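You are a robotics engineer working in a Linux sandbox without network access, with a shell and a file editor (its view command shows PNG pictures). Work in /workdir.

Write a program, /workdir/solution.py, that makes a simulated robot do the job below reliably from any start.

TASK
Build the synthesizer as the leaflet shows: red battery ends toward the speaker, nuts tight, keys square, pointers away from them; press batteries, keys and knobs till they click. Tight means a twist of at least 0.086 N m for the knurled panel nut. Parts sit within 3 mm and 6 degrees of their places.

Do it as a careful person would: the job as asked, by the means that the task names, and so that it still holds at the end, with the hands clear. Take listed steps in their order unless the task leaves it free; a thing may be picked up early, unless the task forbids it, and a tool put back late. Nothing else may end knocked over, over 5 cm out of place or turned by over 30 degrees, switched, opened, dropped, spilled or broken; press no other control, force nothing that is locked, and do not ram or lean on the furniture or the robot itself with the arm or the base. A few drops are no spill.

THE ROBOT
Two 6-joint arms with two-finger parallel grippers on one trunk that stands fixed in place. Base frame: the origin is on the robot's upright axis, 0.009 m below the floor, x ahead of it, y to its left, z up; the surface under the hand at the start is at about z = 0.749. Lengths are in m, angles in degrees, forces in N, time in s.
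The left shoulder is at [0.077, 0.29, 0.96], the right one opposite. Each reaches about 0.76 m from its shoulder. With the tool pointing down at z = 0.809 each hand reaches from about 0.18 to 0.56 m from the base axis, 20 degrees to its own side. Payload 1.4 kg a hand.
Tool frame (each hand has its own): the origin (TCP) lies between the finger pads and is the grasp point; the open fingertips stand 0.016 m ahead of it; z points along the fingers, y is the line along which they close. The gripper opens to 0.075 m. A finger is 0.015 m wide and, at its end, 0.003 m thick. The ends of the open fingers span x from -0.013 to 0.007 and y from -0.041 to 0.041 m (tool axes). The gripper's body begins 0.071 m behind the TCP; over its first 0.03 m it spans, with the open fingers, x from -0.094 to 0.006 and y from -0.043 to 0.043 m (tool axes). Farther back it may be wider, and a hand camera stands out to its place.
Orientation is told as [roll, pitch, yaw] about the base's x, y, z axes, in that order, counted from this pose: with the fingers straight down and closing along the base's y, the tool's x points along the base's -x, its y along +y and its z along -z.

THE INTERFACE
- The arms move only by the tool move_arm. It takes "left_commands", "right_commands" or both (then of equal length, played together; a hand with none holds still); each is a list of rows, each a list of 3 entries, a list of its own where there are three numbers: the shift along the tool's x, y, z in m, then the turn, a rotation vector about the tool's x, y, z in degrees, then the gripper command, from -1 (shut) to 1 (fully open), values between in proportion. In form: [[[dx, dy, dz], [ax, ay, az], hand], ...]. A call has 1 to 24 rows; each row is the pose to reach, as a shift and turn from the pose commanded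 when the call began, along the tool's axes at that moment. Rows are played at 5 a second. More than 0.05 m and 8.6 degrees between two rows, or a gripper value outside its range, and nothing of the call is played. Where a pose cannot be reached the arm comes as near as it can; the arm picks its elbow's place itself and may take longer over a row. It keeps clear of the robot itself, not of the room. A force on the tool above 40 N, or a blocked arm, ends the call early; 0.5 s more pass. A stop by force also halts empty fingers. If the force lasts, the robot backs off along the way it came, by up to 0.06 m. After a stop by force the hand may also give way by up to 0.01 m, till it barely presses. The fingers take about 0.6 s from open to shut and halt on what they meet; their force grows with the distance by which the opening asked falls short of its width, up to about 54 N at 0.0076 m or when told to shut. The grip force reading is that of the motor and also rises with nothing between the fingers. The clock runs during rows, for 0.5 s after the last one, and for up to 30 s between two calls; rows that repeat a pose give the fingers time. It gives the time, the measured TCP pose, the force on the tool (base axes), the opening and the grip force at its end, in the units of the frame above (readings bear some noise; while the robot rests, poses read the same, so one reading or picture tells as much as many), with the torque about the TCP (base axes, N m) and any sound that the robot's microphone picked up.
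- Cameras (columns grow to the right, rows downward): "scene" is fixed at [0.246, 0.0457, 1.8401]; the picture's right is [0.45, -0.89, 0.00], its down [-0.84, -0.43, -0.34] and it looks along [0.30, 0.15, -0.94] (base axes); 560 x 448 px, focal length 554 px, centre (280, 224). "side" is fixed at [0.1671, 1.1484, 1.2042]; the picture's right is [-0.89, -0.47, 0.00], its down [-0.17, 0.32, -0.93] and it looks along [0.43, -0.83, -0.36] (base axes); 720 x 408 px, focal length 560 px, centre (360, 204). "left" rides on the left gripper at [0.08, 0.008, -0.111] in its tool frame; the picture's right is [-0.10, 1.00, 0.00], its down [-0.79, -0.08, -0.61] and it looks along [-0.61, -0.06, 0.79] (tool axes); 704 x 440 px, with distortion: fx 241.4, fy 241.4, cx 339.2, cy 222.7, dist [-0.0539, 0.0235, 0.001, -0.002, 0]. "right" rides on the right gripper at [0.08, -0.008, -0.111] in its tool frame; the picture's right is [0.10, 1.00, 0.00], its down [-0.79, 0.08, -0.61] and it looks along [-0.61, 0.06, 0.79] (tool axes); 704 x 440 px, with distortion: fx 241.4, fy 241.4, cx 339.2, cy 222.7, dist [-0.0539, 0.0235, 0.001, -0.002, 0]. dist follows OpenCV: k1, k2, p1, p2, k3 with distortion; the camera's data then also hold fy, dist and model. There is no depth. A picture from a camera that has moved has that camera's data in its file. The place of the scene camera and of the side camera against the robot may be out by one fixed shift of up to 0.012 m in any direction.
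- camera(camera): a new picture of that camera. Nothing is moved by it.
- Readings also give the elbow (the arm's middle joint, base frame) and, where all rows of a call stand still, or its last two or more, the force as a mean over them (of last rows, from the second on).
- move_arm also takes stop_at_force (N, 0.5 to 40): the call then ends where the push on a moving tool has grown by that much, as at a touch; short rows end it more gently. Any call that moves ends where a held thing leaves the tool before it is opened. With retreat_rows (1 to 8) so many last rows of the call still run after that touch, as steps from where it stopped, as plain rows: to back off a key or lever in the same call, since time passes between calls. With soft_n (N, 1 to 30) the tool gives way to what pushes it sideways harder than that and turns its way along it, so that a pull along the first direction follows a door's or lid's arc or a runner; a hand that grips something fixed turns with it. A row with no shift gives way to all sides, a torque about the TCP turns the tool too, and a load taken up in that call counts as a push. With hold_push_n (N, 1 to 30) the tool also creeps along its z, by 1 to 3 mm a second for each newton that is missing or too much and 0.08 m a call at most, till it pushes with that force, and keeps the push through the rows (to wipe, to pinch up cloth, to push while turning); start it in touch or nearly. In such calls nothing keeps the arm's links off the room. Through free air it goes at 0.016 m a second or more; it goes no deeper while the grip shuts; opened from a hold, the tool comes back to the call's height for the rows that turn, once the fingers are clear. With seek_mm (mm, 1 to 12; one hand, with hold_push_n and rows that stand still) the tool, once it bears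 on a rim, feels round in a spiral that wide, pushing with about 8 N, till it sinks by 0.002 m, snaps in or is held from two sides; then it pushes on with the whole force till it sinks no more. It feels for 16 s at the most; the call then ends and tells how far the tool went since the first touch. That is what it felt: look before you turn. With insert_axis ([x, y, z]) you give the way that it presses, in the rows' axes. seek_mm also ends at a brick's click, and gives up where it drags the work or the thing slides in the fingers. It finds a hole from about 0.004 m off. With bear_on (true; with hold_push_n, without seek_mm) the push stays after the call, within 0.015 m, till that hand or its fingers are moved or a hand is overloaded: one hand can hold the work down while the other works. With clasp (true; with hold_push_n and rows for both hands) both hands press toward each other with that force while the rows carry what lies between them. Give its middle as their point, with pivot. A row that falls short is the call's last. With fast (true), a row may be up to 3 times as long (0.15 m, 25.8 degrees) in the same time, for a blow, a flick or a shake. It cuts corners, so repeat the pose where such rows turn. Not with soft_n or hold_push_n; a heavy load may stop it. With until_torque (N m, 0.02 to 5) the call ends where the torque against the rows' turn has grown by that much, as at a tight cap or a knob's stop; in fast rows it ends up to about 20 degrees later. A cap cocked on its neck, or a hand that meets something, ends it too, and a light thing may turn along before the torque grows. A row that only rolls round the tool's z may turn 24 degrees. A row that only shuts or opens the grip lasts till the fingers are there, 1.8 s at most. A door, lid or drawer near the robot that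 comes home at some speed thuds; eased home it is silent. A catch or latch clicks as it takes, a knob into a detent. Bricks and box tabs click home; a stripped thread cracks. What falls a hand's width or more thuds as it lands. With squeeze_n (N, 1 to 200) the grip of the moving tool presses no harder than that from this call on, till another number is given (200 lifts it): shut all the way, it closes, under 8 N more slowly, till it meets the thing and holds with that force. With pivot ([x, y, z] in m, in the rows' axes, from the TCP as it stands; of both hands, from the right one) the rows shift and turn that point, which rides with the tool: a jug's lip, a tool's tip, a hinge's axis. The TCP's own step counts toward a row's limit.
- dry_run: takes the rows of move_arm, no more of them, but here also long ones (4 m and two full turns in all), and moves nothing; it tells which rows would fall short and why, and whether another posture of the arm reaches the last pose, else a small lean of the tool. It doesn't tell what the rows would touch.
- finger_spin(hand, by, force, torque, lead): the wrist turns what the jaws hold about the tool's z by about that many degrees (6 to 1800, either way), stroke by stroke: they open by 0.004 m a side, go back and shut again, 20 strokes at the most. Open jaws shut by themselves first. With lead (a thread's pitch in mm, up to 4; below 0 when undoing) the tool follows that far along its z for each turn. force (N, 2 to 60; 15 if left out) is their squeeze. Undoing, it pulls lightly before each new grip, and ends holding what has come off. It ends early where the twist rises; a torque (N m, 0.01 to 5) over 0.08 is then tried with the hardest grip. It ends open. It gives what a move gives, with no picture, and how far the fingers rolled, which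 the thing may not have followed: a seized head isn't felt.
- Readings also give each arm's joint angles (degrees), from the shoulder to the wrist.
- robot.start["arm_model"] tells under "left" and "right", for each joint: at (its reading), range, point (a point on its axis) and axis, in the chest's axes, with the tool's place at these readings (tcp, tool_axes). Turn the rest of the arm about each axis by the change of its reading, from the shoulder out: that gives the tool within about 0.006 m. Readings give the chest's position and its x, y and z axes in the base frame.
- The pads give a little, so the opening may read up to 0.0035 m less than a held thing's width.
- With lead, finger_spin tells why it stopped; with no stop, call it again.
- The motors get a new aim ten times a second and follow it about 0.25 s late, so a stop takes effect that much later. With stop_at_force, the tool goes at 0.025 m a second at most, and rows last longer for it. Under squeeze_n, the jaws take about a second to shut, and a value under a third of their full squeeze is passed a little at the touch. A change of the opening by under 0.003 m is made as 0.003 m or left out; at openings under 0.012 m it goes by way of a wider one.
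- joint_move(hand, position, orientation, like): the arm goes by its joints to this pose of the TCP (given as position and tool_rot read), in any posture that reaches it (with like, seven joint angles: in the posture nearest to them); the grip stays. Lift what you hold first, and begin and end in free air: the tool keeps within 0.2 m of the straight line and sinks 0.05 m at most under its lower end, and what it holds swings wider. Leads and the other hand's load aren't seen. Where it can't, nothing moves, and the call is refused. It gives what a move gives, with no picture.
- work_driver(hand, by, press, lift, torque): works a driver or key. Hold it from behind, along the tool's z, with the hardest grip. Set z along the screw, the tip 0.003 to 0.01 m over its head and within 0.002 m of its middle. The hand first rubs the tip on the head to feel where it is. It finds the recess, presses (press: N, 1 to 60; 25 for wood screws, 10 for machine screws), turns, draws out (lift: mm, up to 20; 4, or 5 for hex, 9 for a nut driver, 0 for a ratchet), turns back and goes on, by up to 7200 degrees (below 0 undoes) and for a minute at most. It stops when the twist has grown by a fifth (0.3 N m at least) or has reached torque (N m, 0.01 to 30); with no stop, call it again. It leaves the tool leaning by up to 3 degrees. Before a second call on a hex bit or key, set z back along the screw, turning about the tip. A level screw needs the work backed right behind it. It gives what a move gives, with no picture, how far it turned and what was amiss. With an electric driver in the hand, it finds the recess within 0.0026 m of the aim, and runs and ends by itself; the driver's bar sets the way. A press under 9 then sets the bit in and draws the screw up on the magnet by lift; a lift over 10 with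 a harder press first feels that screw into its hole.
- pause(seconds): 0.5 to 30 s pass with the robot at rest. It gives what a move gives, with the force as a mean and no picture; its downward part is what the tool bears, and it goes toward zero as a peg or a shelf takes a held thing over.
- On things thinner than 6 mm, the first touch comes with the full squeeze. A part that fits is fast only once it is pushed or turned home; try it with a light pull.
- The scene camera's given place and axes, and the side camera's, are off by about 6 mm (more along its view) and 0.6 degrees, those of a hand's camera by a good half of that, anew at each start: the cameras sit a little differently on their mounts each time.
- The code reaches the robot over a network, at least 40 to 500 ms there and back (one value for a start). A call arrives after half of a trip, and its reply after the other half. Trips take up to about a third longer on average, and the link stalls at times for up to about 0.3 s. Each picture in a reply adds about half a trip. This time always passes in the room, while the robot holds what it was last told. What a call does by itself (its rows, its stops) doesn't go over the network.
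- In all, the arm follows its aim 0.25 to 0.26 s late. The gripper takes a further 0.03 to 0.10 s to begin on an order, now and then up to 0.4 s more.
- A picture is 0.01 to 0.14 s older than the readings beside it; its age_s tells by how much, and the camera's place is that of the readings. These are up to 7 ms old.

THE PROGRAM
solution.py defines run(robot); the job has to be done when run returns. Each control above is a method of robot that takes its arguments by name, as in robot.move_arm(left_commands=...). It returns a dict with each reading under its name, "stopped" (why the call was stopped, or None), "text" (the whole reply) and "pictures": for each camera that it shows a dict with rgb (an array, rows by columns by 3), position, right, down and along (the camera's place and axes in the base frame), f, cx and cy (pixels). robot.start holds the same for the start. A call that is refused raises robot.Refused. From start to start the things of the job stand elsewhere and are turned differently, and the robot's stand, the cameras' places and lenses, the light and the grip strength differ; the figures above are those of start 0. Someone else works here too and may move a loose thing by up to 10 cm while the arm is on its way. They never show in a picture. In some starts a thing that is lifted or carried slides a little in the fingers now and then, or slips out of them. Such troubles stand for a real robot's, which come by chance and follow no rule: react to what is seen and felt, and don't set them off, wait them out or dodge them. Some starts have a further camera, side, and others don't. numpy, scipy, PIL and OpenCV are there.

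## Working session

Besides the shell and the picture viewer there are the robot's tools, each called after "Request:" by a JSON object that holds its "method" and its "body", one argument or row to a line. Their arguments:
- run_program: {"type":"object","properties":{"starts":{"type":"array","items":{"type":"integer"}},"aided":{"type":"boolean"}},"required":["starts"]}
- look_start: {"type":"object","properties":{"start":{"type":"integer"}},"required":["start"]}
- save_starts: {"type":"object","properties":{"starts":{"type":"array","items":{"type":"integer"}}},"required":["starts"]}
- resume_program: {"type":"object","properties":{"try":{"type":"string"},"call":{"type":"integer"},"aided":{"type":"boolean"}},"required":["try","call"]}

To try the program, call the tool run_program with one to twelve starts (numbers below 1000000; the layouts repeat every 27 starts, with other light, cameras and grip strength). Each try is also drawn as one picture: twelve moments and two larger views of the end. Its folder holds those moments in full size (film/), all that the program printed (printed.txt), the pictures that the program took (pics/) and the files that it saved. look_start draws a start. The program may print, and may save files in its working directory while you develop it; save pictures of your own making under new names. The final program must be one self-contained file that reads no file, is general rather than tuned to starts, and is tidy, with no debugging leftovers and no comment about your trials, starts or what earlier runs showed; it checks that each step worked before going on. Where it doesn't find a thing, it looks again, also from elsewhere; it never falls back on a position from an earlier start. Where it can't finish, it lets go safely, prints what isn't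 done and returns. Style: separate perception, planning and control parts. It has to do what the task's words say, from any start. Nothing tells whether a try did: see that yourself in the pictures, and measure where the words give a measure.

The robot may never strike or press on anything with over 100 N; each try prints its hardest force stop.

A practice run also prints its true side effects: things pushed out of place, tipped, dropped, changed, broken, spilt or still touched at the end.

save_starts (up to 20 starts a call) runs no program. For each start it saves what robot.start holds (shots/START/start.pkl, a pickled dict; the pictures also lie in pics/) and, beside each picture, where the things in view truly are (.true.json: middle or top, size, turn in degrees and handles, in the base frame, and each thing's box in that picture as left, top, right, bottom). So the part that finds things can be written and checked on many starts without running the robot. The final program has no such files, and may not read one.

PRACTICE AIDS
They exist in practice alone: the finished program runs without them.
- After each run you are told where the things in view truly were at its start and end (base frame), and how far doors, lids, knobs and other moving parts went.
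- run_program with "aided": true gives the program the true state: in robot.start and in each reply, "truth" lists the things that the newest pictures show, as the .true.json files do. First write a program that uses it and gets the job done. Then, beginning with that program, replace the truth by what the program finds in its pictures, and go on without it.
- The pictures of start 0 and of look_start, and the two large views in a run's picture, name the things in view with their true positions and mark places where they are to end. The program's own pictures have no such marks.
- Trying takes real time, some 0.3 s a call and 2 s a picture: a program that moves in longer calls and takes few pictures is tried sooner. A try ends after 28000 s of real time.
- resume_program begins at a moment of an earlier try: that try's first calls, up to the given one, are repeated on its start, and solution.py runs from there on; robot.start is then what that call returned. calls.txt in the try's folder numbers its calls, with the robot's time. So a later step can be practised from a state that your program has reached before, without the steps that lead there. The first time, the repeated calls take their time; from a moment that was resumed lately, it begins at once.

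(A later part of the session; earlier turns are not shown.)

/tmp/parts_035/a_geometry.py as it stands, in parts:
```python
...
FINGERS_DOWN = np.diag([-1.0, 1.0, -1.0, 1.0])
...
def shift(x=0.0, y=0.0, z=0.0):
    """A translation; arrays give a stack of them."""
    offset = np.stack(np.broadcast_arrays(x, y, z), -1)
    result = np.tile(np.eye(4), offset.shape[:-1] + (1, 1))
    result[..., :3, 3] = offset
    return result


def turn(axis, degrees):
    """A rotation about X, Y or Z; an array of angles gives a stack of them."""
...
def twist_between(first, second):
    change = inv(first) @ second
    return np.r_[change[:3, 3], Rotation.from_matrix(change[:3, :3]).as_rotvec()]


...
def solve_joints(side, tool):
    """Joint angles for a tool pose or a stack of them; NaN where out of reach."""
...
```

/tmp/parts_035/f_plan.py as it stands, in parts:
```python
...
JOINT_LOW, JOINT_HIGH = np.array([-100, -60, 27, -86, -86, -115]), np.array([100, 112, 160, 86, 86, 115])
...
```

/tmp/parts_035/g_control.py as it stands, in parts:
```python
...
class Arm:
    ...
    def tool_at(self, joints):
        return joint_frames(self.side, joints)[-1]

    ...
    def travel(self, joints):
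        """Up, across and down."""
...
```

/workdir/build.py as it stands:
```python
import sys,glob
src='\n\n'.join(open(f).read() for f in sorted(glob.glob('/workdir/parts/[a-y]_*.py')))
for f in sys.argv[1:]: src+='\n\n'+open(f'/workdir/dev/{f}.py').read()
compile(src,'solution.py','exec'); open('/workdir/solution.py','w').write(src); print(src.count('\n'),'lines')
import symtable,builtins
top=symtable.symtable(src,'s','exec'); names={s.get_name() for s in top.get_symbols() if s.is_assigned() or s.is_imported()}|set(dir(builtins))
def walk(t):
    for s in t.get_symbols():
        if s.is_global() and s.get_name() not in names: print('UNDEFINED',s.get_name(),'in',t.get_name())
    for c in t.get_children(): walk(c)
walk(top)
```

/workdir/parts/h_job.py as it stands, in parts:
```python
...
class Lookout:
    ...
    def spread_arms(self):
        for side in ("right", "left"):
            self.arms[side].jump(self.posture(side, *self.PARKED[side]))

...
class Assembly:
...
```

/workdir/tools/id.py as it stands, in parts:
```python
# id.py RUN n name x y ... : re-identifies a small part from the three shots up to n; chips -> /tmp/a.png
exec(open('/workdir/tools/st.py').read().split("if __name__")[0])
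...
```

Request:
{"method": "run_program", "body": {
  "starts": [177,178,179,180,181,182,183,184,185,186]
}}

```text
start 177: the program ran to its end; ended at 2207 s after 927 calls; force stops 0; side effects: none; picture: runs/035_start177/film.png
truly, at the start (base frame, m): synthesizer plinth middle [0.336, 0.211, 0.768], turned 156.0 degrees; speaker middle [0.403, 0.404, 0.753], turned -21.0 degrees; circuit board middle [0.566, 0.529, 0.765], turned 88.0 degrees; front panel middle [0.569, -0.122, 0.755], turned -92.0 degrees; battery middle [0.336, 0.378, 0.742], turned 68.0 degrees; battery middle [0.491, 0.537, 0.75], turned -63.0 degrees; knurled panel nut middle [0.416, -0.099, 0.75], turned -119.0 degrees; knurled panel nut middle [0.4, -0.046, 0.75], turned -171.0 degrees; key cap middle [0.492, -0.019, 0.75], turned -92.0 degrees; key cap middle [0.49, -0.069, 0.75], turned -92.0 degrees; key cap middle [0.489, -0.119, 0.75], turned -92.0 degrees; key cap middle [0.506, -0.169, 0.75], turned -107.0 degrees; key cap middle [0.485, -0.219, 0.75], turned -92.0 degrees; red knob middle [0.403, -0.001, 0.751], turned -172.0 degrees; yellow knob middle [0.267, -0.152, 0.743], turned 148.0 degrees; green knob middle [0.321, 0.011, 0.744], turned 93.0 degrees
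truly, at the end (base frame, m): synthesizer plinth middle [0.286, 0.187, 0.768], turned -91.0 degrees; speaker middle [0.286, 0.119, 0.763], turned -94.0 degrees; circuit board middle [0.287, 0.187, 0.789], turned -91.0 degrees; front panel middle [0.286, 0.187, 0.788], turned -91.0 degrees; battery middle [0.287, 0.195, 0.764], turned -91.0 degrees; battery middle [0.287, 0.257, 0.765], turned -91.0 degrees; knurled panel nut middle [0.285, 0.069, 0.796], turned -29.0 degrees; knurled panel nut middle [0.288, 0.305, 0.796], turned 26.0 degrees; key cap middle [0.274, 0.267, 0.798], turned -1.0 degrees; key cap middle [0.273, 0.227, 0.798], turned -1.0 degrees; key cap middle [0.273, 0.187, 0.798], turned 0.0 degrees; key cap middle [0.272, 0.147, 0.798], turned -1.0 degrees; key cap middle [0.271, 0.107, 0.798], turned -1.0 degrees; red knob middle [0.301, 0.246, 0.799], turned -91.0 degrees; yellow knob middle [0.3, 0.206, 0.799], turned -89.0 degrees; green knob middle [0.299, 0.166, 0.799], turned -88.0 degrees

start 178: the program ran to its end; ended at 2142 s after 939 calls; force stops 0; side effects: none; picture: runs/035_start178/film.png
truly, at the start (base frame, m): synthesizer plinth middle [0.379, 0.202, 0.775], turned -14.0 degrees; speaker middle [0.358, 0.422, 0.76], turned -128.0 degrees; circuit board middle [0.513, 0.56, 0.771], turned -84.0 degrees; front panel middle [0.619, -0.133, 0.761], turned -87.0 degrees; battery middle [0.357, 0.552, 0.757], turned 106.0 degrees; battery middle [0.318, 0.351, 0.749], turned 124.0 degrees; knurled panel nut middle [0.385, -0.271, 0.748], turned 158.0 degrees; knurled panel nut middle [0.375, -0.146, 0.748], turned -129.0 degrees; key cap middle [0.462, 0.003, 0.748], turned -130.0 degrees; key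 cap middle [0.553, -0.082, 0.756], turned 111.0 degrees; key cap middle [0.539, -0.138, 0.756], turned -87.0 degrees; key cap middle [0.542, -0.188, 0.756], turned -87.0 degrees; key cap middle [0.561, -0.264, 0.756], turned 114.0 degrees; red knob middle [0.42, -0.128, 0.758], turned -139.0 degrees; yellow knob middle [0.486, -0.284, 0.75], turned 48.0 degrees; green knob middle [0.51, -0.092, 0.758], turned 83.0 degrees
truly, at the end (base frame, m): synthesizer plinth middle [0.302, 0.017, 0.775], turned -91.0 degrees; speaker middle [0.301, -0.051, 0.77], turned 100.0 degrees; circuit board middle [0.302, 0.018, 0.796], turned -91.0 degrees; front panel middle [0.302, 0.018, 0.795], turned -91.0 degrees; battery middle [0.303, 0.087, 0.771], turned -91.0 degrees; battery middle [0.302, 0.025, 0.771], turned -91.0 degrees; knurled panel nut middle [0.3, -0.101, 0.803], turned -150.0 degrees; knurled panel nut middle [0.304, 0.135, 0.803], turned 156.0 degrees; key cap middle [0.289, 0.098, 0.805], turned -91.0 degrees; key cap middle [0.289, 0.058, 0.805], turned 180.0 degrees; key cap middle [0.288, 0.018, 0.805], turned 89.0 degrees; key cap middle [0.287, -0.022, 0.805], turned 90.0 degrees; key cap middle [0.287, -0.062, 0.805], turned 89.0 degrees; red knob middle [0.316, 0.078, 0.805], turned -92.0 degrees; yellow knob middle [0.315, 0.038, 0.805], turned -90.0 degrees; green knob middle [0.315, -0.002, 0.805], turned -89.0 degrees

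start 179: the program ran to its end; ended at 2400 s after 987 calls; force stops 0; side effects: none; picture: runs/035_start179/film.png
truly, at the start (base frame, m): synthesizer plinth middle [0.517, 0.168, 0.778], turned -3.0 degrees; speaker middle [0.497, 0.412, 0.76], turned 127.0 degrees; circuit board middle [0.664, 0.511, 0.776], turned -90.0 degrees; front panel middle [0.64, -0.06, 0.765], turned -97.0 degrees; battery middle [0.467, 0.568, 0.756], turned -28.0 degrees; battery middle [0.439, 0.545, 0.752], turned -106.0 degrees; knurled panel nut middle [0.393, -0.035, 0.752], turned -143.0 degrees; knurled panel nut middle [0.453, -0.113, 0.76], turned 177.0 degrees; key cap middle [0.595, 0.058, 0.76], turned -140.0 degrees; key cap middle [0.571, 0.01, 0.76], turned -165.0 degrees; key cap middle [0.56, -0.05, 0.76], turned -97.0 degrees; key cap middle [0.554, -0.1, 0.76], turned -97.0 degrees; key cap middle [0.548, -0.15, 0.76], turned -97.0 degrees; red knob middle [0.483, -0.183, 0.754], turned 13.0 degrees; yellow knob middle [0.516, 0.017, 0.761], turned 28.0 degrees; green knob middle [0.349, 0.03, 0.753], turned 33.0 degrees
truly, at the end (base frame, m): synthesizer plinth middle [0.418, 0.277, 0.778], turned -76.0 degrees; speaker middle [0.435, 0.212, 0.773], turned -157.0 degrees; circuit board middle [0.418, 0.277, 0.8], turned -76.0 degrees; front panel middle [0.417, 0.278, 0.799], turned -76.0 degrees; battery middle [0.401, 0.345, 0.775], turned -76.0 degrees; battery middle [0.416, 0.285, 0.774], turned -76.0 degrees; knurled panel nut middle [0.389, 0.391, 0.807], turned 14.0 degrees; knurled panel nut middle [0.447, 0.163, 0.807], turned -93.0 degrees; key cap middle [0.384, 0.351, 0.809], turned -75.0 degrees; key cap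 middle [0.394, 0.313, 0.809], turned 15.0 degrees; key cap middle [0.404, 0.274, 0.809], turned 14.0 degrees; key cap middle [0.414, 0.235, 0.809], turned 15.0 degrees; key cap middle [0.424, 0.196, 0.809], turned 14.0 degrees; red knob middle [0.415, 0.339, 0.809], turned -74.0 degrees; yellow knob middle [0.425, 0.3, 0.809], turned -74.0 degrees; green knob middle [0.435, 0.261, 0.809], turned -77.0 degrees

start 180: the program ran to its end; ended at 858 s after 409 calls; force stops 0; side effects: none; picture: runs/035_start180/film.png
truly, at the start (base frame, m): synthesizer plinth middle [0.373, 0.179, 0.765], turned 158.0 degrees; speaker middle [0.375, 0.576, 0.75], turned -20.0 degrees; circuit board middle [0.589, 0.493, 0.757], turned 95.0 degrees; front panel middle [0.559, -0.079, 0.751], turned -92.0 degrees; battery middle [0.486, 0.534, 0.747], turned -166.0 degrees; battery middle [0.304, 0.496, 0.739], turned 151.0 degrees; knurled panel nut middle [0.344, -0.061, 0.746], turned 9.0 degrees; knurled panel nut middle [0.208, -0.02, 0.738], turned 149.0 degrees; key cap middle [0.495, 0.034, 0.746], turned -172.0 degrees; key cap middle [0.481, -0.026, 0.746], turned -92.0 degrees; key cap middle [0.479, -0.076, 0.746], turned -92.0 degrees; key cap middle [0.477, -0.126, 0.746], turned -92.0 degrees; key cap middle [0.481, -0.158, 0.746], turned -170.0 degrees; red knob middle [0.427, 0.034, 0.748], turned -128.0 degrees; yellow knob middle [0.33, -0.113, 0.748], turned 68.0 degrees; green knob middle [0.392, -0.19, 0.748], turned -77.0 degrees
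truly, at the end (base frame, m): synthesizer plinth middle [0.284, 0.232, 0.765], turned -90.0 degrees; speaker middle [0.285, 0.164, 0.76], turned 162.0 degrees; circuit board middle [0.284, 0.232, 0.786], turned -90.0 degrees; front panel middle [0.284, 0.233, 0.785], turned -90.0 degrees; battery middle [0.284, 0.302, 0.761], turned -90.0 degrees; battery middle [0.284, 0.24, 0.761], turned -90.0 degrees; knurled panel nut middle [0.344, -0.061, 0.746], turned 9.0 degrees; knurled panel nut middle [0.162, -0.091, 0.738], turned 148.0 degrees; key cap middle [0.495, 0.034, 0.746], turned -172.0 degrees; key cap middle [0.481, -0.026, 0.746], turned -92.0 degrees; key cap middle [0.479, -0.076, 0.746], turned -92.0 degrees; key cap middle [0.477, -0.126, 0.746], turned -92.0 degrees; key cap middle [0.481, -0.158, 0.746], turned -170.0 degrees; red knob middle [0.427, 0.034, 0.748], turned -128.0 degrees; yellow knob middle [0.33, -0.113, 0.748], turned 68.0 degrees; green knob middle [0.392, -0.19, 0.748], turned -77.0 degrees
Stopped: the nut can't be brought home. Not done: nut, nut, red knob, yellow knob, green knob, blue knob, key, key, key, key, key

start 181: the program ran to its end; ended at 3172 s after 1224 calls; force stops 0; side effects: none; picture: runs/035_start181/film.png
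truly, at the start (base frame, m): synthesizer plinth middle [0.405, 0.155, 0.765], turned -5.0 degrees; speaker middle [0.476, 0.36, 0.75], turned 164.0 degrees; circuit board middle [0.656, 0.427, 0.762], turned -98.0 degrees; front panel middle [0.573, -0.121, 0.751], turned -102.0 degrees; battery middle [0.511, 0.551, 0.747], turned 8.0 degrees; battery middle [0.391, 0.394, 0.739], turned -41.0 degrees; knurled panel nut middle [0.341, -0.13, 0.746], turned -92.0 degrees; knurled panel nut middle [0.451, -0.019, 0.746], turned 68.0 degrees; key cap middle [0.516, -0.006, 0.746], turned -102.0 degrees; key cap middle [0.505, -0.055, 0.746], turned -102.0 degrees; key cap middle [0.495, -0.104, 0.746], turned -102.0 degrees; key cap middle [0.484, -0.153, 0.746], turned -102.0 degrees; key cap middle [0.55, 0.029, 0.742], turned 142.0 degrees; red knob middle [0.477, 0.013, 0.748], turned -124.0 degrees; yellow knob middle [0.465, -0.209, 0.748], turned -101.0 degrees; green knob middle [0.382, -0.108, 0.748], turned 49.0 degrees
truly, at the end (base frame, m): synthesizer plinth middle [0.303, 0.131, 0.765], turned -106.0 degrees; speaker middle [0.284, 0.065, 0.76], turned -5.0 degrees; circuit board middle [0.302, 0.131, 0.786], turned -106.0 degrees; front panel middle [0.303, 0.132, 0.785], turned -106.0 degrees; battery middle [0.322, 0.199, 0.761], turned -106.0 degrees; battery middle [0.305, 0.139, 0.761], turned -107.0 degrees; knurled panel nut middle [0.27, 0.018, 0.793], turned -120.0 degrees; knurled panel nut middle [0.335, 0.245, 0.793], turned -84.0 degrees; key cap middle [0.3, 0.174, 0.795], turned 74.0 degrees; key cap middle [0.289, 0.135, 0.795], turned -106.0 degrees; key cap middle [0.278, 0.097, 0.795], turned -106.0 degrees; key cap middle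 [0.266, 0.058, 0.795], turned 164.0 degrees; key cap middle [0.311, 0.212, 0.795], turned 164.0 degrees; red knob middle [0.331, 0.185, 0.795], turned -105.0 degrees; yellow knob middle [0.32, 0.147, 0.795], turned -106.0 degrees; green knob middle [0.309, 0.108, 0.795], turned -107.0 degrees

start 182: the program ran to its end; ended at 2444 s after 1026 calls; force stops 1, the hardest at 40 N; side effects: none; picture: runs/035_start182/film.png
truly, at the start (base frame, m): synthesizer plinth middle [0.384, 0.247, 0.768], turned -157.0 degrees; speaker middle [0.507, 0.469, 0.753], turned -111.0 degrees; circuit board middle [0.608, 0.439, 0.755], turned -87.0 degrees; front panel middle [0.649, 0.006, 0.754], turned -87.0 degrees; battery middle [0.373, 0.689, 0.742], turned -174.0 degrees; battery middle [0.335, 0.459, 0.742], turned -81.0 degrees; knurled panel nut middle [0.485, -0.072, 0.749], turned 55.0 degrees; knurled panel nut middle [0.418, -0.008, 0.749], turned -103.0 degrees; key cap middle [0.565, 0.102, 0.749], turned -87.0 degrees; key cap middle [0.581, 0.063, 0.749], turned -131.0 degrees; key cap middle [0.57, 0.002, 0.749], turned -87.0 degrees; key cap middle [0.572, -0.048, 0.749], turned -87.0 degrees; key cap middle [0.588, -0.084, 0.749], turned 40.0 degrees; red knob middle [0.347, 0.01, 0.743], turned 30.0 degrees; yellow knob middle [0.502, 0.017, 0.751], turned -121.0 degrees; green knob middle [0.33, 0.109, 0.743], turned -113.0 degrees
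truly, at the end (base frame, m): synthesizer plinth middle [0.311, 0.278, 0.768], turned -89.0 degrees; speaker middle [0.311, 0.21, 0.763], turned 64.0 degrees; circuit board middle [0.311, 0.277, 0.789], turned -89.0 degrees; front panel middle [0.311, 0.278, 0.788], turned -89.0 degrees; battery middle [0.31, 0.348, 0.764], turned -89.0 degrees; battery middle [0.311, 0.286, 0.764], turned -89.0 degrees; knurled panel nut middle [0.313, 0.16, 0.796], turned -139.0 degrees; knurled panel nut middle [0.31, 0.396, 0.796], turned 86.0 degrees; key cap middle [0.296, 0.357, 0.798], turned -89.0 degrees; key cap middle [0.296, 0.317, 0.798], turned -90.0 degrees; key cap middle [0.297, 0.277, 0.798], turned 1.0 degrees; key cap middle [0.298, 0.237, 0.798], turned 1.0 degrees; key cap middle [0.298, 0.197, 0.798], turned 91.0 degrees; red knob middle [0.323, 0.337, 0.798], turned -89.0 degrees; yellow knob middle [0.324, 0.297, 0.798], turned -88.0 degrees; green knob middle [0.324, 0.257, 0.798], turned -90.0 degrees
The key has clicked home, but doesn't show square on its seat.

start 183: the program ran to its end; ended at 1927 s after 838 calls; force stops 0; side effects: none; picture: runs/035_start183/film.png
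truly, at the start (base frame, m): synthesizer plinth middle [0.464, 0.23, 0.763], turned -166.0 degrees; speaker middle [0.495, 0.557, 0.748], turned -50.0 degrees; circuit board middle [0.662, 0.589, 0.758], turned -79.0 degrees; front panel middle [0.588, -0.142, 0.75], turned -103.0 degrees; battery middle [0.475, 0.433, 0.745], turned 151.0 degrees; battery middle [0.488, 0.476, 0.745], turned 156.0 degrees; knurled panel nut middle [0.456, 0.011, 0.745], turned 121.0 degrees; knurled panel nut middle [0.443, -0.178, 0.745], turned -99.0 degrees; key cap middle [0.546, -0.004, 0.745], turned -42.0 degrees; key cap middle [0.521, -0.076, 0.745], turned -103.0 degrees; key cap middle [0.509, -0.136, 0.745], turned -3.0 degrees; key cap middle [0.523, -0.174, 0.745], turned -10.0 degrees; key cap middle [0.493, -0.232, 0.745], turned -64.0 degrees; red knob middle [0.338, -0.095, 0.739], turned -117.0 degrees; yellow knob middle [0.35, -0.172, 0.746], turned -48.0 degrees; green knob middle [0.381, -0.136, 0.746], turned 78.0 degrees
truly, at the end (base frame, m): synthesizer plinth middle [0.327, 0.102, 0.763], turned -105.0 degrees; speaker middle [0.309, 0.036, 0.758], turned 66.0 degrees; circuit board middle [0.327, 0.102, 0.785], turned -105.0 degrees; front panel middle [0.327, 0.103, 0.784], turned -105.0 degrees; battery middle [0.329, 0.11, 0.759], turned -105.0 degrees; battery middle [0.345, 0.17, 0.76], turned -105.0 degrees; knurled panel nut middle [0.357, 0.216, 0.792], turned -162.0 degrees; knurled panel nut middle [0.297, -0.012, 0.792], turned -128.0 degrees; key cap middle [0.334, 0.183, 0.794], turned -106.0 degrees; key cap middle [0.323, 0.144, 0.794], turned -104.0 degrees; key cap middle [0.313, 0.105, 0.794], turned 76.0 degrees; key cap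 middle [0.303, 0.067, 0.794], turned 75.0 degrees; key cap middle [0.292, 0.028, 0.794], turned 75.0 degrees; red knob middle [0.355, 0.156, 0.794], turned -105.0 degrees; yellow knob middle [0.344, 0.118, 0.794], turned -103.0 degrees; green knob middle [0.334, 0.079, 0.794], turned -105.0 degrees

start 184: the program ran to its end; ended at 2214 s after 942 calls; force stops 0; side effects: none; picture: runs/035_start184/film.png
truly, at the start (base frame, m): synthesizer plinth middle [0.495, 0.123, 0.764], turned -4.0 degrees; speaker middle [0.621, 0.51, 0.745], turned 134.0 degrees; circuit board middle [0.74, 0.313, 0.761], turned -117.0 degrees; front panel middle [0.65, -0.243, 0.751], turned -105.0 degrees; battery middle [0.535, 0.284, 0.746], turned -53.0 degrees; battery middle [0.694, 0.388, 0.746], turned -151.0 degrees; knurled panel nut middle [0.442, -0.315, 0.746], turned -78.0 degrees; knurled panel nut middle [0.356, -0.111, 0.738], turned 34.0 degrees; key cap middle [0.602, -0.08, 0.738], turned 157.0 degrees; key cap middle [0.619, -0.15, 0.746], turned 113.0 degrees; key cap middle [0.572, -0.222, 0.746], turned -105.0 degrees; key cap middle [0.56, -0.27, 0.746], turned -105.0 degrees; key cap middle [0.547, -0.319, 0.746], turned -105.0 degrees; red knob middle [0.418, -0.236, 0.747], turned 13.0 degrees; yellow knob middle [0.455, -0.255, 0.747], turned -67.0 degrees; green knob middle [0.438, -0.185, 0.747], turned 71.0 degrees
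truly, at the end (base frame, m): synthesizer plinth middle [0.403, 0.101, 0.764], turned -108.0 degrees; speaker middle [0.382, 0.036, 0.759], turned 10.0 degrees; circuit board middle [0.403, 0.101, 0.785], turned -108.0 degrees; front panel middle [0.403, 0.102, 0.784], turned -108.0 degrees; battery middle [0.405, 0.109, 0.76], turned -107.0 degrees; battery middle [0.424, 0.168, 0.761], turned -108.0 degrees; knurled panel nut middle [0.367, -0.012, 0.792], turned 27.0 degrees; knurled panel nut middle [0.439, 0.213, 0.792], turned -97.0 degrees; key cap middle [0.414, 0.181, 0.794], turned 162.0 degrees; key cap middle [0.402, 0.143, 0.794], turned 162.0 degrees; key cap middle [0.389, 0.105, 0.794], turned 162.0 degrees; key cap middle [0.377, 0.067, 0.794], turned 163.0 degrees; key cap middle [0.365, 0.029, 0.794], turned -17.0 degrees; red knob middle [0.433, 0.154, 0.795], turned -107.0 degrees; yellow knob middle [0.421, 0.116, 0.795], turned -107.0 degrees; green knob middle [0.409, 0.078, 0.795], turned -108.0 degrees

start 185: the program ran to its end; ended at 2397 s after 1074 calls; force stops 0; side effects: none; picture: runs/035_start185/film.png
truly, at the start (base frame, m): synthesizer plinth middle [0.397, 0.181, 0.771], turned 2.0 degrees; speaker middle [0.459, 0.482, 0.748], turned -10.0 degrees; circuit board middle [0.657, 0.361, 0.768], turned -69.0 degrees; front panel middle [0.58, -0.14, 0.758], turned -102.0 degrees; battery middle [0.515, 0.582, 0.753], turned -80.0 degrees; battery middle [0.537, 0.367, 0.758], turned -89.0 degrees; knurled panel nut middle [0.473, -0.082, 0.753], turned -25.0 degrees; knurled panel nut middle [0.5, -0.028, 0.753], turned -90.0 degrees; key cap middle [0.47, 0.03, 0.745], turned -61.0 degrees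; key cap middle [0.512, -0.075, 0.753], turned -102.0 degrees; key cap middle [0.496, -0.139, 0.753], turned 80.0 degrees; key cap middle [0.492, -0.173, 0.753], turned -102.0 degrees; key cap middle [0.481, -0.266, 0.745], turned -94.0 degrees; red knob middle [0.429, -0.265, 0.747], turned 175.0 degrees; yellow knob middle [0.323, -0.073, 0.746], turned 94.0 degrees; green knob middle [0.372, -0.208, 0.754], turned -75.0 degrees
truly, at the end (base frame, m): synthesizer plinth middle [0.364, 0.202, 0.771], turned -90.0 degrees; speaker middle [0.364, 0.134, 0.766], turned -58.0 degrees; circuit board middle [0.364, 0.202, 0.792], turned -90.0 degrees; front panel middle [0.364, 0.203, 0.791], turned -90.0 degrees; battery middle [0.365, 0.272, 0.767], turned -90.0 degrees; battery middle [0.364, 0.21, 0.768], turned -90.0 degrees; knurled panel nut middle [0.364, 0.084, 0.799], turned 149.0 degrees; knurled panel nut middle [0.365, 0.32, 0.799], turned -24.0 degrees; key cap middle [0.351, 0.282, 0.801], turned 89.0 degrees; key cap middle [0.35, 0.242, 0.801], turned 90.0 degrees; key cap middle [0.35, 0.202, 0.801], turned 90.0 degrees; key cap middle [0.35, 0.162, 0.801], turned -90.0 degrees; key cap middle [0.35, 0.122, 0.801], turned -90.0 degrees; red knob middle [0.378, 0.262, 0.802], turned -89.0 degrees; yellow knob middle [0.377, 0.222, 0.802], turned -90.0 degrees; green knob middle [0.377, 0.182, 0.802], turned -91.0 degrees

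start 186: the program ran to its end; ended at 1896 s after 865 calls; force stops 0; side effects: none; picture: runs/035_start186/film.png
truly, at the start (base frame, m): synthesizer plinth middle [0.397, 0.223, 0.768], turned 145.0 degrees; speaker middle [0.257, 0.397, 0.745], turned 2.0 degrees; circuit board middle [0.592, 0.449, 0.765], turned -95.0 degrees; front panel middle [0.526, -0.145, 0.755], turned -100.0 degrees; battery middle [0.484, 0.576, 0.75], turned 104.0 degrees; battery middle [0.506, 0.34, 0.75], turned -24.0 degrees; knurled panel nut middle [0.323, -0.019, 0.75], turned 104.0 degrees; knurled panel nut middle [0.324, -0.209, 0.75], turned 155.0 degrees; key cap middle [0.492, -0.013, 0.75], turned 110.0 degrees; key cap middle [0.456, -0.082, 0.75], turned -100.0 degrees; key cap middle [0.448, -0.132, 0.75], turned -100.0 degrees; key cap middle [0.464, -0.186, 0.75], turned -163.0 degrees; key cap middle [0.451, -0.229, 0.75], turned -99.0 degrees; red knob middle [0.236, -0.087, 0.743], turned 49.0 degrees; yellow knob middle [0.211, -0.001, 0.743], turned 79.0 degrees; green knob middle [0.347, 0.028, 0.743], turned 9.0 degrees
truly, at the end (base frame, m): synthesizer plinth middle [0.309, 0.201, 0.768], turned -93.0 degrees; speaker middle [0.305, 0.132, 0.763], turned -167.0 degrees; circuit board middle [0.309, 0.201, 0.789], turned -94.0 degrees; front panel middle [0.308, 0.201, 0.788], turned -93.0 degrees; battery middle [0.313, 0.27, 0.764], turned -93.0 degrees; battery middle [0.309, 0.209, 0.765], turned -93.0 degrees; knurled panel nut middle [0.315, 0.318, 0.796], turned -118.0 degrees; knurled panel nut middle [0.302, 0.083, 0.796], turned 40.0 degrees; key cap middle [0.3, 0.282, 0.798], turned 177.0 degrees; key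 cap middle [0.297, 0.242, 0.798], turned -93.0 degrees; key cap middle [0.295, 0.202, 0.798], turned -93.0 degrees; key cap middle [0.292, 0.162, 0.798], turned -93.0 degrees; key cap middle [0.29, 0.122, 0.798], turned -3.0 degrees; red knob middle [0.325, 0.26, 0.799], turned -94.0 degrees; yellow knob middle [0.323, 0.22, 0.799], turned -92.0 degrees; green knob middle [0.32, 0.18, 0.799], turned -93.0 degrees
```

```bash
cd /workdir && ls runs/035_start177 runs/035_start177/film && ls runs/035_start177/pics | tail -8 && tail -5 runs/035_start177/calls.txt | cut -c1-300
```

```text
runs/035_start177:
calls.txt
film
film.png
pics
printed.txt
solution.py

runs/035_start177/film:
00_0s.png
01_69s.png
02_143s.png
03_239s.png
04_342s.png
05_540s.png
06_742s.png
07_1082s.png
08_1265s.png
09_1561s.png
10_1824s.png
11_2207s.png
982_left.json
982_left.png
984_left.json
984_left.png
986_left.json
986_left.png
988_left.json
988_left.png
923 2198.7 s move_arm
924 2198.8 s camera
925 2202.2 s move_arm
926 2202.4 s camera
927 2206.9 s move_arm
```

View /workdir/runs/035_start180/film.png

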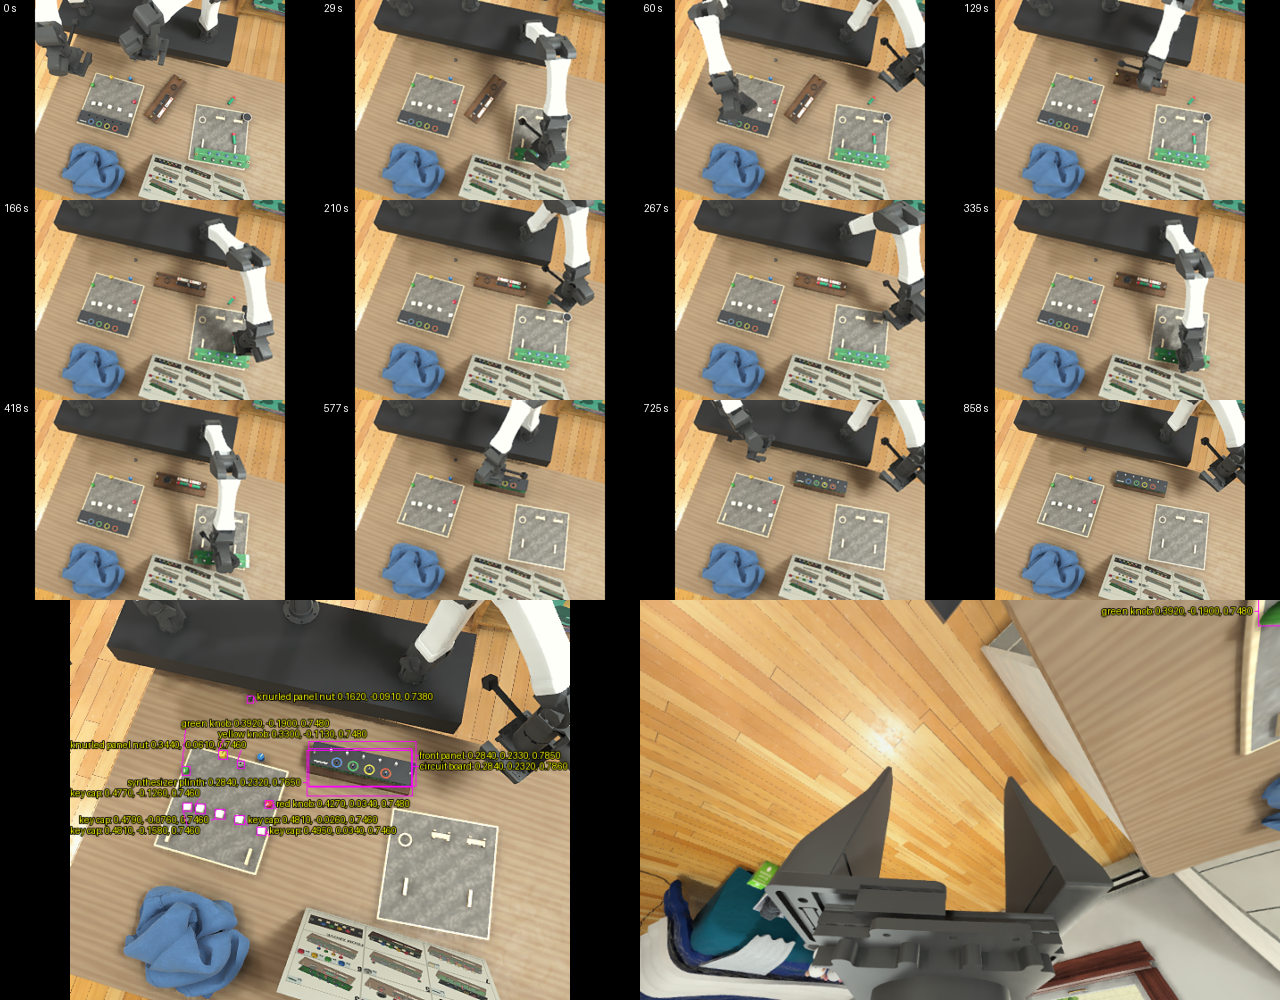

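```bash
cd /workdir; ls dev tools; python - <<'E'
from PIL import Image
import glob
print(Image.open('runs/035_start177/film/11_2207s.png').size)
E
cat runs/035_start177/pics/988_left.json
```

```text
dev:
aid.py
e1.py
e2.py
e3.py
e4.py
e5.py
e6.py
e7.py
e8.py
e9.py
job.py
log.py
verdict.py

tools:
an1.py
appr.py
blk.py
bore.py
bore2.py
bp0.py
cal0.py
cases.py
ch.py
crop.py
ctx.sh
dith.py
ed.py
fi0.py
fi1.py
fin.py
find0.py
find1.py
held.py
id.py
ident.py
ident2.py
inhand.py
ins.py
ins2.py
jerr.py
jl.py
kin0.py
kz.py
lag.py
lf.sh
lg.sh
lib.py
mkscenes.py
mont.py
mount.py
mv.py
nutc.py
pc.py
pl0.py
plan0.py
replay.py
sc.py
simplan.py
small.py
ss.py
st.py
stack.py
stack2.py
surv.py
sv.py
sv2.py
tray.py
tri.sh
truth.py
tune.py
ways.py
zoom.py
(640, 400)
{"position": [0.2228, 0.1121, 0.9493], "right": [-0.0303, 0.9991, -0.0304], "down": [0.6063, 0.0426, 0.7941], "along": [0.7946, 0.0056, -0.6071], "f": 241.4, "cx": 339.2, "cy": 222.7, "fy": 241.4, "dist": [-0.0539, 0.0235, 0.001, -0.002, 0], "model": "radial", "age_s": 0.028}
```

```bash
cd /workdir && cat > tools/end.py <<'E'
# end.py BATCH : the last hand picture of each run, cut around the blue knob -> /tmp/a.png
import sys,glob,cv2,numpy as np
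tiles=[]
for d in sorted(glob.glob(f'/workdir/runs/{sys.argv[1]}_start*')):
    ps=sorted(glob.glob(d+'/pics/*.png'),key=lambda p:int(p.split('/')[-1].split('_')[0]))
    im=cv2.imread(ps[-1])[55:215,235:445]; im=cv2.resize(im,None,fx=2,fy=2,interpolation=cv2.INTER_CUBIC)
    cv2.putText(im,d.split('start')[-1],(5,22),0,0.8,(0,255,255),2); tiles.append(im)
tiles+=[tiles[0]*0]*(-len(tiles)%4)
cv2.imwrite('/tmp/a.png',np.vstack([np.hstack(tiles[i:i+4]) for i in range(0,len(tiles),4)]))
E
python tools/end.py 035
```

```text
(no output)
```

View /tmp/a.png

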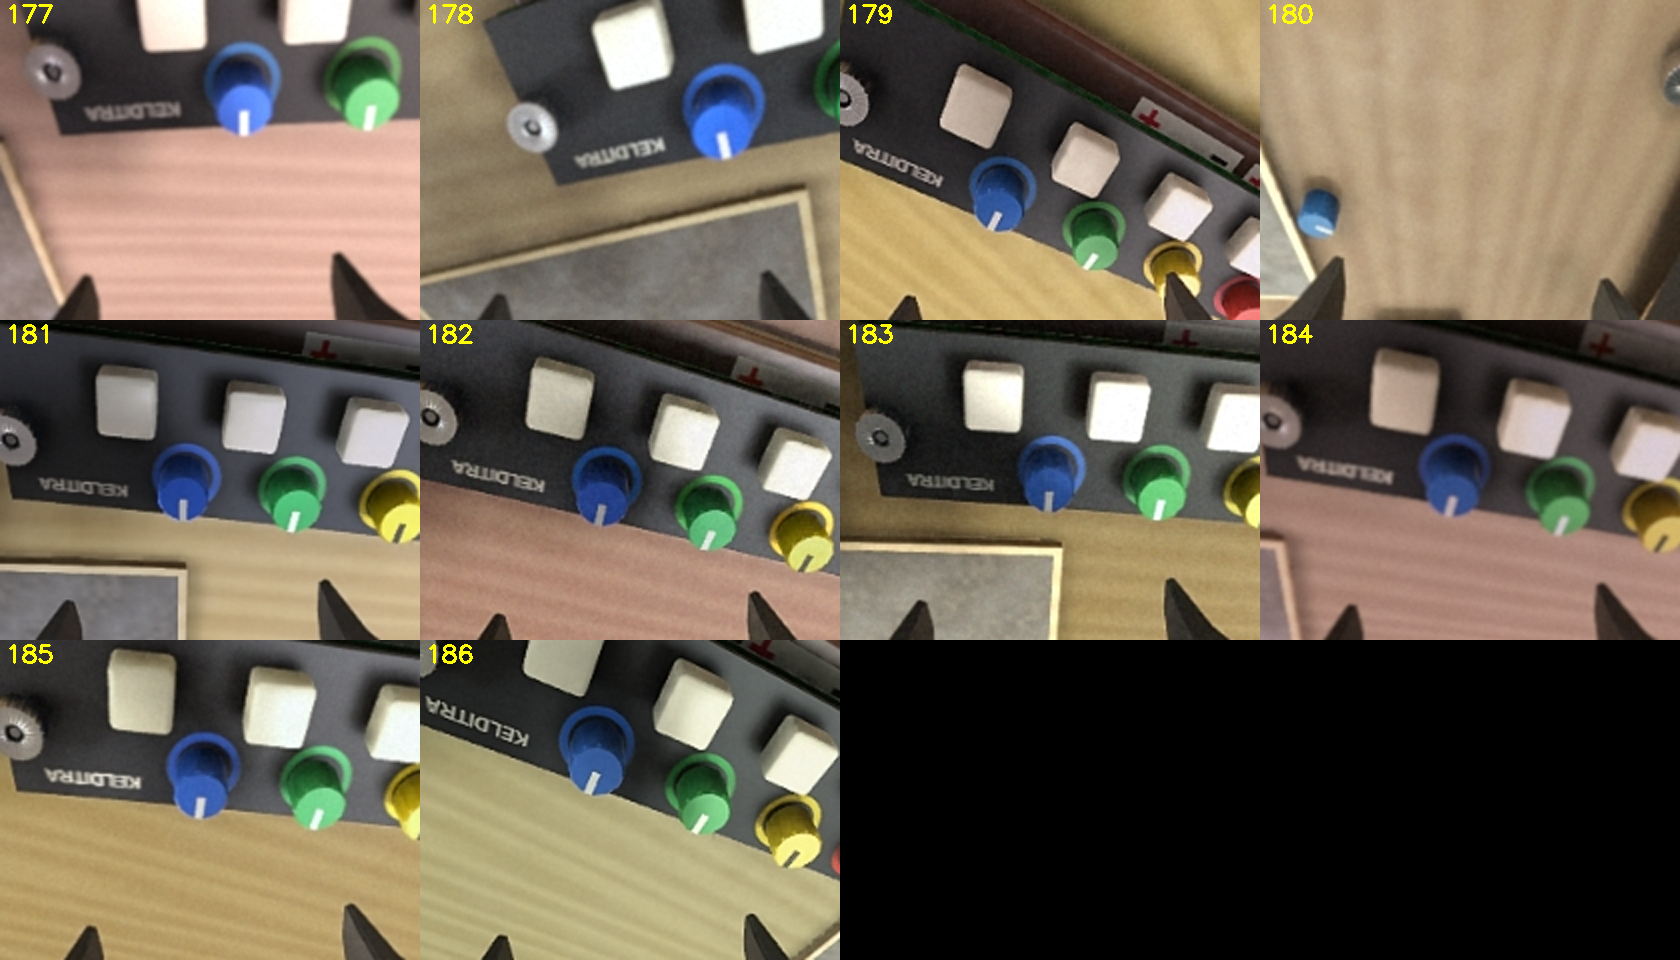

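```bash
cd /workdir && cp solution.py /tmp/solution_035.py && awk '$2>570' runs/035_start180/calls.txt | awk '{printf "%s:%s:%s ", $1,$2,substr($4,1,1)}' | fold -w 200; echo; ls runs/035_start180/pics/*.png | sed 's/.*\///' | sort -n | tail -70 | tr '\n' ' '; cat tools/ch.py | head -40; cat dev/e9.py | head -40; cat dev/log.py
```

```text
270:574.0:m 271:577.5:m 272:577.6:c 273:583.3:m 274:584.2:m 275:585.4:m 276:586.7:m 277:586.8:c 278:590.0:m 279:590.1:c 280:591.6:m 281:591.8:c 282:596.4:m 283:596.5:c 284:605.0:m 285:605.1:c 286:606.
3:m 287:607.3:m 288:612.4:m 289:612.6:c 290:614.1:m 291:614.3:c 292:618.8:m 293:619.0:c 294:627.2:m 295:632.3:m 296:632.4:c 297:634.4:m 298:634.5:c 299:636.2:m 300:636.4:c 301:645.0:m 302:646.1:m 303:
648.0:m 304:648.1:c 305:650.1:m 306:650.2:c 307:652.0:m 308:652.1:c 309:661.6:m 310:662.7:m 311:664.6:m 312:664.7:c 313:666.7:m 314:666.8:c 315:668.6:m 316:668.7:c 317:677.9:m 318:678.9:m 319:680.8:m 
320:680.9:c 321:682.9:m 322:683.0:c 323:684.8:m 324:684.9:c 325:692.9:m 326:693.9:m 327:695.8:m 328:696.0:c 329:697.9:m 330:698.1:c 331:699.8:m 332:700.0:c 333:709.2:m 334:710.2:m 335:712.1:m 336:712.
2:c 337:714.2:m 338:714.3:c 339:716.1:m 340:716.2:c 341:724.9:m 342:726.0:m 343:727.9:m 344:728.0:c 345:730.0:m 346:730.1:c 347:731.9:m 348:732.0:c 349:740.5:m 350:741.6:m 351:743.5:m 352:743.6:c 353:
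745.6:m 354:745.7:c 355:747.5:m 356:747.6:c 357:756.0:m 358:757.1:m 359:759.0:m 360:759.1:c 361:761.1:m 362:761.2:c 363:763.0:m 364:763.1:c 365:771.5:m 366:772.6:m 367:774.5:m 368:774.6:c 369:776.6:m 
370:776.7:c 371:778.5:m 372:778.6:c 373:786.9:m 374:788.0:m 375:789.9:m 376:790.0:c 377:792.0:m 378:792.1:c 379:793.9:m 380:794.0:c 381:803.1:m 382:804.1:m 383:806.0:m 384:806.2:c 385:808.1:m 386:808.
3:c 387:810.0:m 388:810.2:c 389:819.2:m 390:820.3:m 391:822.2:m 392:822.3:c 393:824.2:m 394:824.4:c 395:826.1:m 396:826.3:c 397:834.7:m 398:835.8:m 399:837.7:m 400:837.8:c 401:839.8:m 402:839.9:c 403:
841.7:m 404:841.8:c 405:850.2:m 406:851.3:m 407:852.4:m 408:853.4:m 409:858.3:m 
242_left.png 245_left.png 247_left.png 249_left.png 254_left.png 259_left.png 264_left.png 271_right.png 273_right.png 275_right.png 277_right.png 280_right.png 287_right.png 294_left.png 297_left.png 299_left.png 301_left.png 303_left.png 308_left.png 312_left.png 317_left.png 319_left.png 321_left.png 323_left.png 325_left.png 330_left.png 332_left.png 334_left.png 337_right.png 339_right.png 341_right.png 346_right.png 348_right.png 350_right.png 354_right.png 356_right.png 358_right.png 363_right.png 365_right.png 367_right.png 371_right.png 373_right.png 375_right.png 379_right.png 381_right.png 383_right.png 388_right.png 390_right.png 392_right.png 396_right.png 398_right.png 400_right.png 404_right.png 406_right.png 408_right.png 413_right.png 415_right.png 417_right.png 421_right.png 423_right.png 425_right.png 430_right.png 432_right.png 434_right.png 438_right.png 440_right.png 442_right.png 446_right.png 448_right.png 450_right.png # ch.py RUN kind[:index] n n ... : chips of a body (nearest of its kind to the tool) before and after each shot
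exec(open('/workdir/tools/st.py').read().split("if __name__")[0])
ims=[];L=[];mm=24;size=190
for a in sys.argv[1:]:
    if 'start' in a: r=Run(a); continue
    if a.startswith('mm'): mm=float(a[2:]); continue
    if not a.isdigit(): kind=a; continue
    n=int(a); n=[k for k in r.S if k>=n][0]; nx=[k for k in r.S if k>n]
    sh=r.at(n); sc=r.sc; arm=sc.arms[sh.side]
    b=min([b for b in sc.known() if b.kind==kind],key=lambda b:norm(b.pose[:3,3]-arm.pose[:3,3]))
    v=sc.recall(sh); f=sc.measure(sh,b)
    ims.append(np.vstack([chips(sc,[v],b.shape,p,1,size,mm,b,d) for p,d in((b.pose,0),(b.pose,1),(v.camera@f.view,1))])); L.append(f'{n} {f.score:.2f}')
mont(ims,'/tmp/a.png',8,1,L)
def _tumble(A,part,goal):
    pl=A.planner; G=grasps_for(part.kind); G=G._replace(eased=G.grips); M=[]
    for side in SHOULDERS:
        c=pl.effort(side,part.pose,G.grips,G.opening,None,45)[0]+pl.effort(side,goal,G.grips,G.opening,part,60)
        M.append(pl.cheapest(side,G,goal,c,False))
    m=min(M,key=lambda m:m.cost)
    if not np.isfinite(m.cost) or m.cost>25: return False
    A.hands.pick(part,m); A.hands.lay(part,m); return True
def _build(A):
    sc=A.scene; L=A.lookout; L.spread_arms(); A.bring_plinth(25); rng=np.random.default_rng(int(os.getcwd().split('start')[-1].split('_')[0]))
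    for k,part in enumerate([*sc.knobs,*sc.keys[:3],sc.nuts[0]]):
        seat=SEATS[sc.parts.index(part)-1]; log('> install',part.name,'TUMBLE')
        try:
            for tilt in (90,180)[:1+(rng.random()<0.3)]:
                L.inspect(part,seat)
                if lean(part.pose)>tilt-20: continue
                room=A.planner.free_room(part)
                for _ in range(40):
                    p=np.array([rng.uniform(330,600),rng.uniform(-280,120),0]); R=turn(Z,rng.uniform(0,360))@turn(Y,tilt)
                    if room(p[None])[0]<12: continue
                    p[2]=sc.floor(p[None],part)[0]-carry(R,part.shape.points)[:,2].min()
                    if _tumble(A,part,combine(shift(*p),R,turn(Z,range(0,360,90 if part.kind=='key' else 30)))): break
        except Setback: A.hands.recover()
        except Lost: log('CASE',part.name,'LOST early'); continue
        laid=part.pose; part.local=shift(*part.local[:3,3]); shunned=[]; hist=[]
        for att in range(7):
            move=None
            try:
                L.inspect(part,seat); t=_true(part).split('tilt ')[-1][:-1]
                hist.append(f"{lean(part.pose):.0f}/{t}#{_SPY[0].n}"+(f"({laid[:3,2]@part.pose[:3,2]:+.1f})" if att==0 else ''))
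                if lean(part.pose)<10: break
                move=A.plan(part,seat,shunned); tried=part.pose@move.grasp.grips
                if move.final: hist.append('final'); break
                A.hands.pick(part,move); A.hands.lay(part,move)
            except Setback as e:
                hist.append('!'); A.hands.recover()
                if move: shunned.append(tried); L.finder.mistaken.append(tried[:3,3])
            except Lost: hist.append('LOST'); break
        log('CASE',part.name,f'laid {lean(laid):.0f} {laid[:3,3].round()} {laid[:3,2].round(2)}:',*hist)
Assembly.build=_build
# ---- dev harness
import pickle, time, os, traceback
np.set_printoptions(precision=2,suppress=True,linewidth=170); cv2.setNumThreads(1)
_F=None
def log(*a):
    global _F
    if _F is None: _F=open('log.txt','w')
    print(*a,file=_F,flush=True)
class Spy:
    def __init__(s,robot):
        s.robot=robot; s.start=robot.start; s.Refused=robot.Refused; s.n=0; s.last=robot.start; s.f=open('replies.pkl','wb'); pickle.dump(robot.start,s.f)
    def __getattr__(s,name):
        def call(**kw):
            s.n+=1
            try: r=getattr(s.robot,name)(**kw)
            except s.Refused as e: log('  #',s.n,name,'REFUSED',e); pickle.dump((name,kw,str(e)),s.f); raise
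            keep=dict(r); keep['pictures']={c:{**p,'rgb':cv2.imencode('.png',p['rgb'],[cv2.IMWRITE_PNG_COMPRESSION,1])[1]} for c,p in r['pictures'].items()}
            pickle.dump((name,kw,keep),s.f); s.f.flush()
            if name!='camera':
                s.last=r; t=[l for l in r['text'].split('\n') if l and not l.startswith(('left_','right_','chest','time','stop')) and 'joints allow' not in l]
                if t or r['stopped']: log('  #',s.n,name,r['time'],(r['stopped'] or '').split('): ')[-1][:60],t)
            return r
        return call
class Hybrid:
    def __init__(s,robot):
        st=os.getcwd().split('start')[-1].split('_')[0]
        run,n=[l.split() for l in open('/workdir/resume.txt') if l.split()[0].split('start')[-1].split('_')[0]==st][-1]
        f=open(f'/workdir/runs/{run}/replies.pkl','rb'); s.start=pickle.load(f); s.R=[pickle.load(f) for _ in range(int(n))]; s.robot=robot; s.Refused=robot.Refused; s.last=s.start
    def __getattr__(s,name):
        def call(**kw):
            while name=='camera' and s.R and s.R[0][0]!='camera': s.R.pop(0)
            if not s.R: return getattr(s.robot,name)(**kw)
            if name!='camera' and s.R[0][0]=='camera': return s.last
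            r=s.R.pop(0)[2]
            if not s.R: log('=== LIVE')
            if isinstance(r,str): raise s.Refused(r)
            if name!='camera': s.last=r
            return {**r,'pictures':{c:{**p,'rgb':cv2.imdecode(p['rgb'],1)} for c,p in r['pictures'].items()}}
        return call
def rel(a,b):
    t=twist_between(a,b); return np.r_[t[:3],np.degrees(t[3:])]
def tpose(t):
    T=shift(*np.multiply(t['centre'],1000))@turn(Z,t['yaw']); k=t['name'].split()[-1]
    return T@{'plinth':shift(z=-33),'board':shift(z=-12),'panel':shift(z=-1.5)}.get(k,np.eye(4))
def polar(h,az,r,z,tilt=0,yaw=0): return shift(*SHOULDERS[h][:2],z)@turn(Z,az)@shift(r)@turn(Z,yaw)@turn(Y,-tilt)@FINGERS_DOWN
_final_run=globals().get("run")
def run(robot):
    t0=time.process_time(); spy=Spy(Hybrid(robot) if robot.start['time']>0 else robot)
    try: main(spy)
    except Exception: log(traceback.format_exc()); print('CRASH')
    import resource; log('mem',resource.getrusage(resource.RUSAGE_SELF).ru_maxrss//1024,'cpu',round(time.process_time()-t0),'calls',spy.n,'time',spy.last['time'])
```

```bash
cd /workdir && cat > dev/e10.py <<'E'
def main(robot):
    A=Assembly(robot); L=A.lookout; L.spread_arms(); arm=L.arms['right']
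    arm.travel(solve_joints('right',shift(300,-120,860)@turn(Z,35)@FINGERS_DOWN)); start=arm.tool_at(arm.aim); out=[]
    for y,z in((-90,750),(-90,850),(-200,750),(0,750),(-300,750),(-90,800)):
        for yaw in range(-60,181,20):
            for tilt in (-50,-35,-20,0,20,35,50):
                xs=np.r_[300,np.arange(274,119,-7)]; T=shift(xs,y,z)@turn(Z,yaw)@turn(Y,tilt)@FINGERS_DOWN
                J=solve_joints('right',T); ok=((J>JOINT_LOW)&(J<JOINT_HIGH)).all(1)
                if ok.sum()<3: continue
                T=T[ok]; rows=[[(t[:3]/1000).tolist(),np.degrees(t[3:]).tolist(),-0.2] for t in (twist_between(start,x) for x in T)]
                try: r=robot.robot.dry_run(right_commands=rows)['text']
                except robot.Refused as e: r='REFUSED '+str(e)
                out.append((y,z,yaw,tilt,T,r))
    pickle.dump(out,open('probe.pkl','wb'))
E
python build.py log e10
```

```text
2352 lines
```

Request:
{"method": "run_program", "body": {
  "starts": [180],
  "aided": true
}}

```text
start 180: the program ran to its end; ended at 70 s after 446 calls; force stops 0; side effects: none; picture: runs/036_start180/film.png
truly, at the start (base frame, m): synthesizer plinth middle [0.373, 0.179, 0.765], turned 158.0 degrees; speaker middle [0.375, 0.576, 0.75], turned -20.0 degrees; circuit board middle [0.589, 0.493, 0.757], turned 95.0 degrees; front panel middle [0.559, -0.079, 0.751], turned -92.0 degrees; battery middle [0.486, 0.534, 0.747], turned -166.0 degrees; battery middle [0.304, 0.496, 0.739], turned 151.0 degrees; knurled panel nut middle [0.344, -0.061, 0.746], turned 9.0 degrees; knurled panel nut middle [0.208, -0.02, 0.738], turned 149.0 degrees; key cap middle [0.495, 0.034, 0.746], turned -172.0 degrees; key cap middle [0.481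, -0.026, 0.746], turned -92.0 degrees; key cap middle [0.479, -0.076, 0.746], turned -92.0 degrees; key cap middle [0.477, -0.126, 0.746], turned -92.0 degrees; key cap middle [0.481, -0.158, 0.746], turned -170.0 degrees; red knob middle [0.427, 0.034, 0.748], turned -128.0 degrees; yellow knob middle [0.33, -0.113, 0.748], turned 68.0 degrees; green knob middle [0.392, -0.19, 0.748], turned -77.0 degrees
truly, at the end (base frame, m): synthesizer plinth middle [0.373, 0.179, 0.765], turned 158.0 degrees; speaker middle [0.375, 0.576, 0.75], turned -20.0 degrees; circuit board middle [0.589, 0.493, 0.757], turned 95.0 degrees; front panel middle [0.559, -0.079, 0.751], turned -92.0 degrees; battery middle [0.486, 0.534, 0.747], turned -166.0 degrees; battery middle [0.304, 0.496, 0.739], turned 151.0 degrees; knurled panel nut middle [0.344, -0.061, 0.746], turned 9.0 degrees; knurled panel nut middle [0.208, -0.02, 0.738], turned 149.0 degrees; key cap middle [0.495, 0.034, 0.746], turned -172.0 degrees; key cap middle [0.481, -0.026, 0.746], turned -92.0 degrees; key cap middle [0.479, -0.076, 0.746], turned -92.0 degrees; key cap middle [0.477, -0.126, 0.746], turned -92.0 degrees; key cap middle [0.481, -0.158, 0.746], turned -170.0 degrees; red knob middle [0.427, 0.034, 0.748], turned -128.0 degrees; yellow knob middle [0.33, -0.113, 0.748], turned 68.0 degrees; green knob middle [0.392, -0.19, 0.748], turned -77.0 degrees
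```

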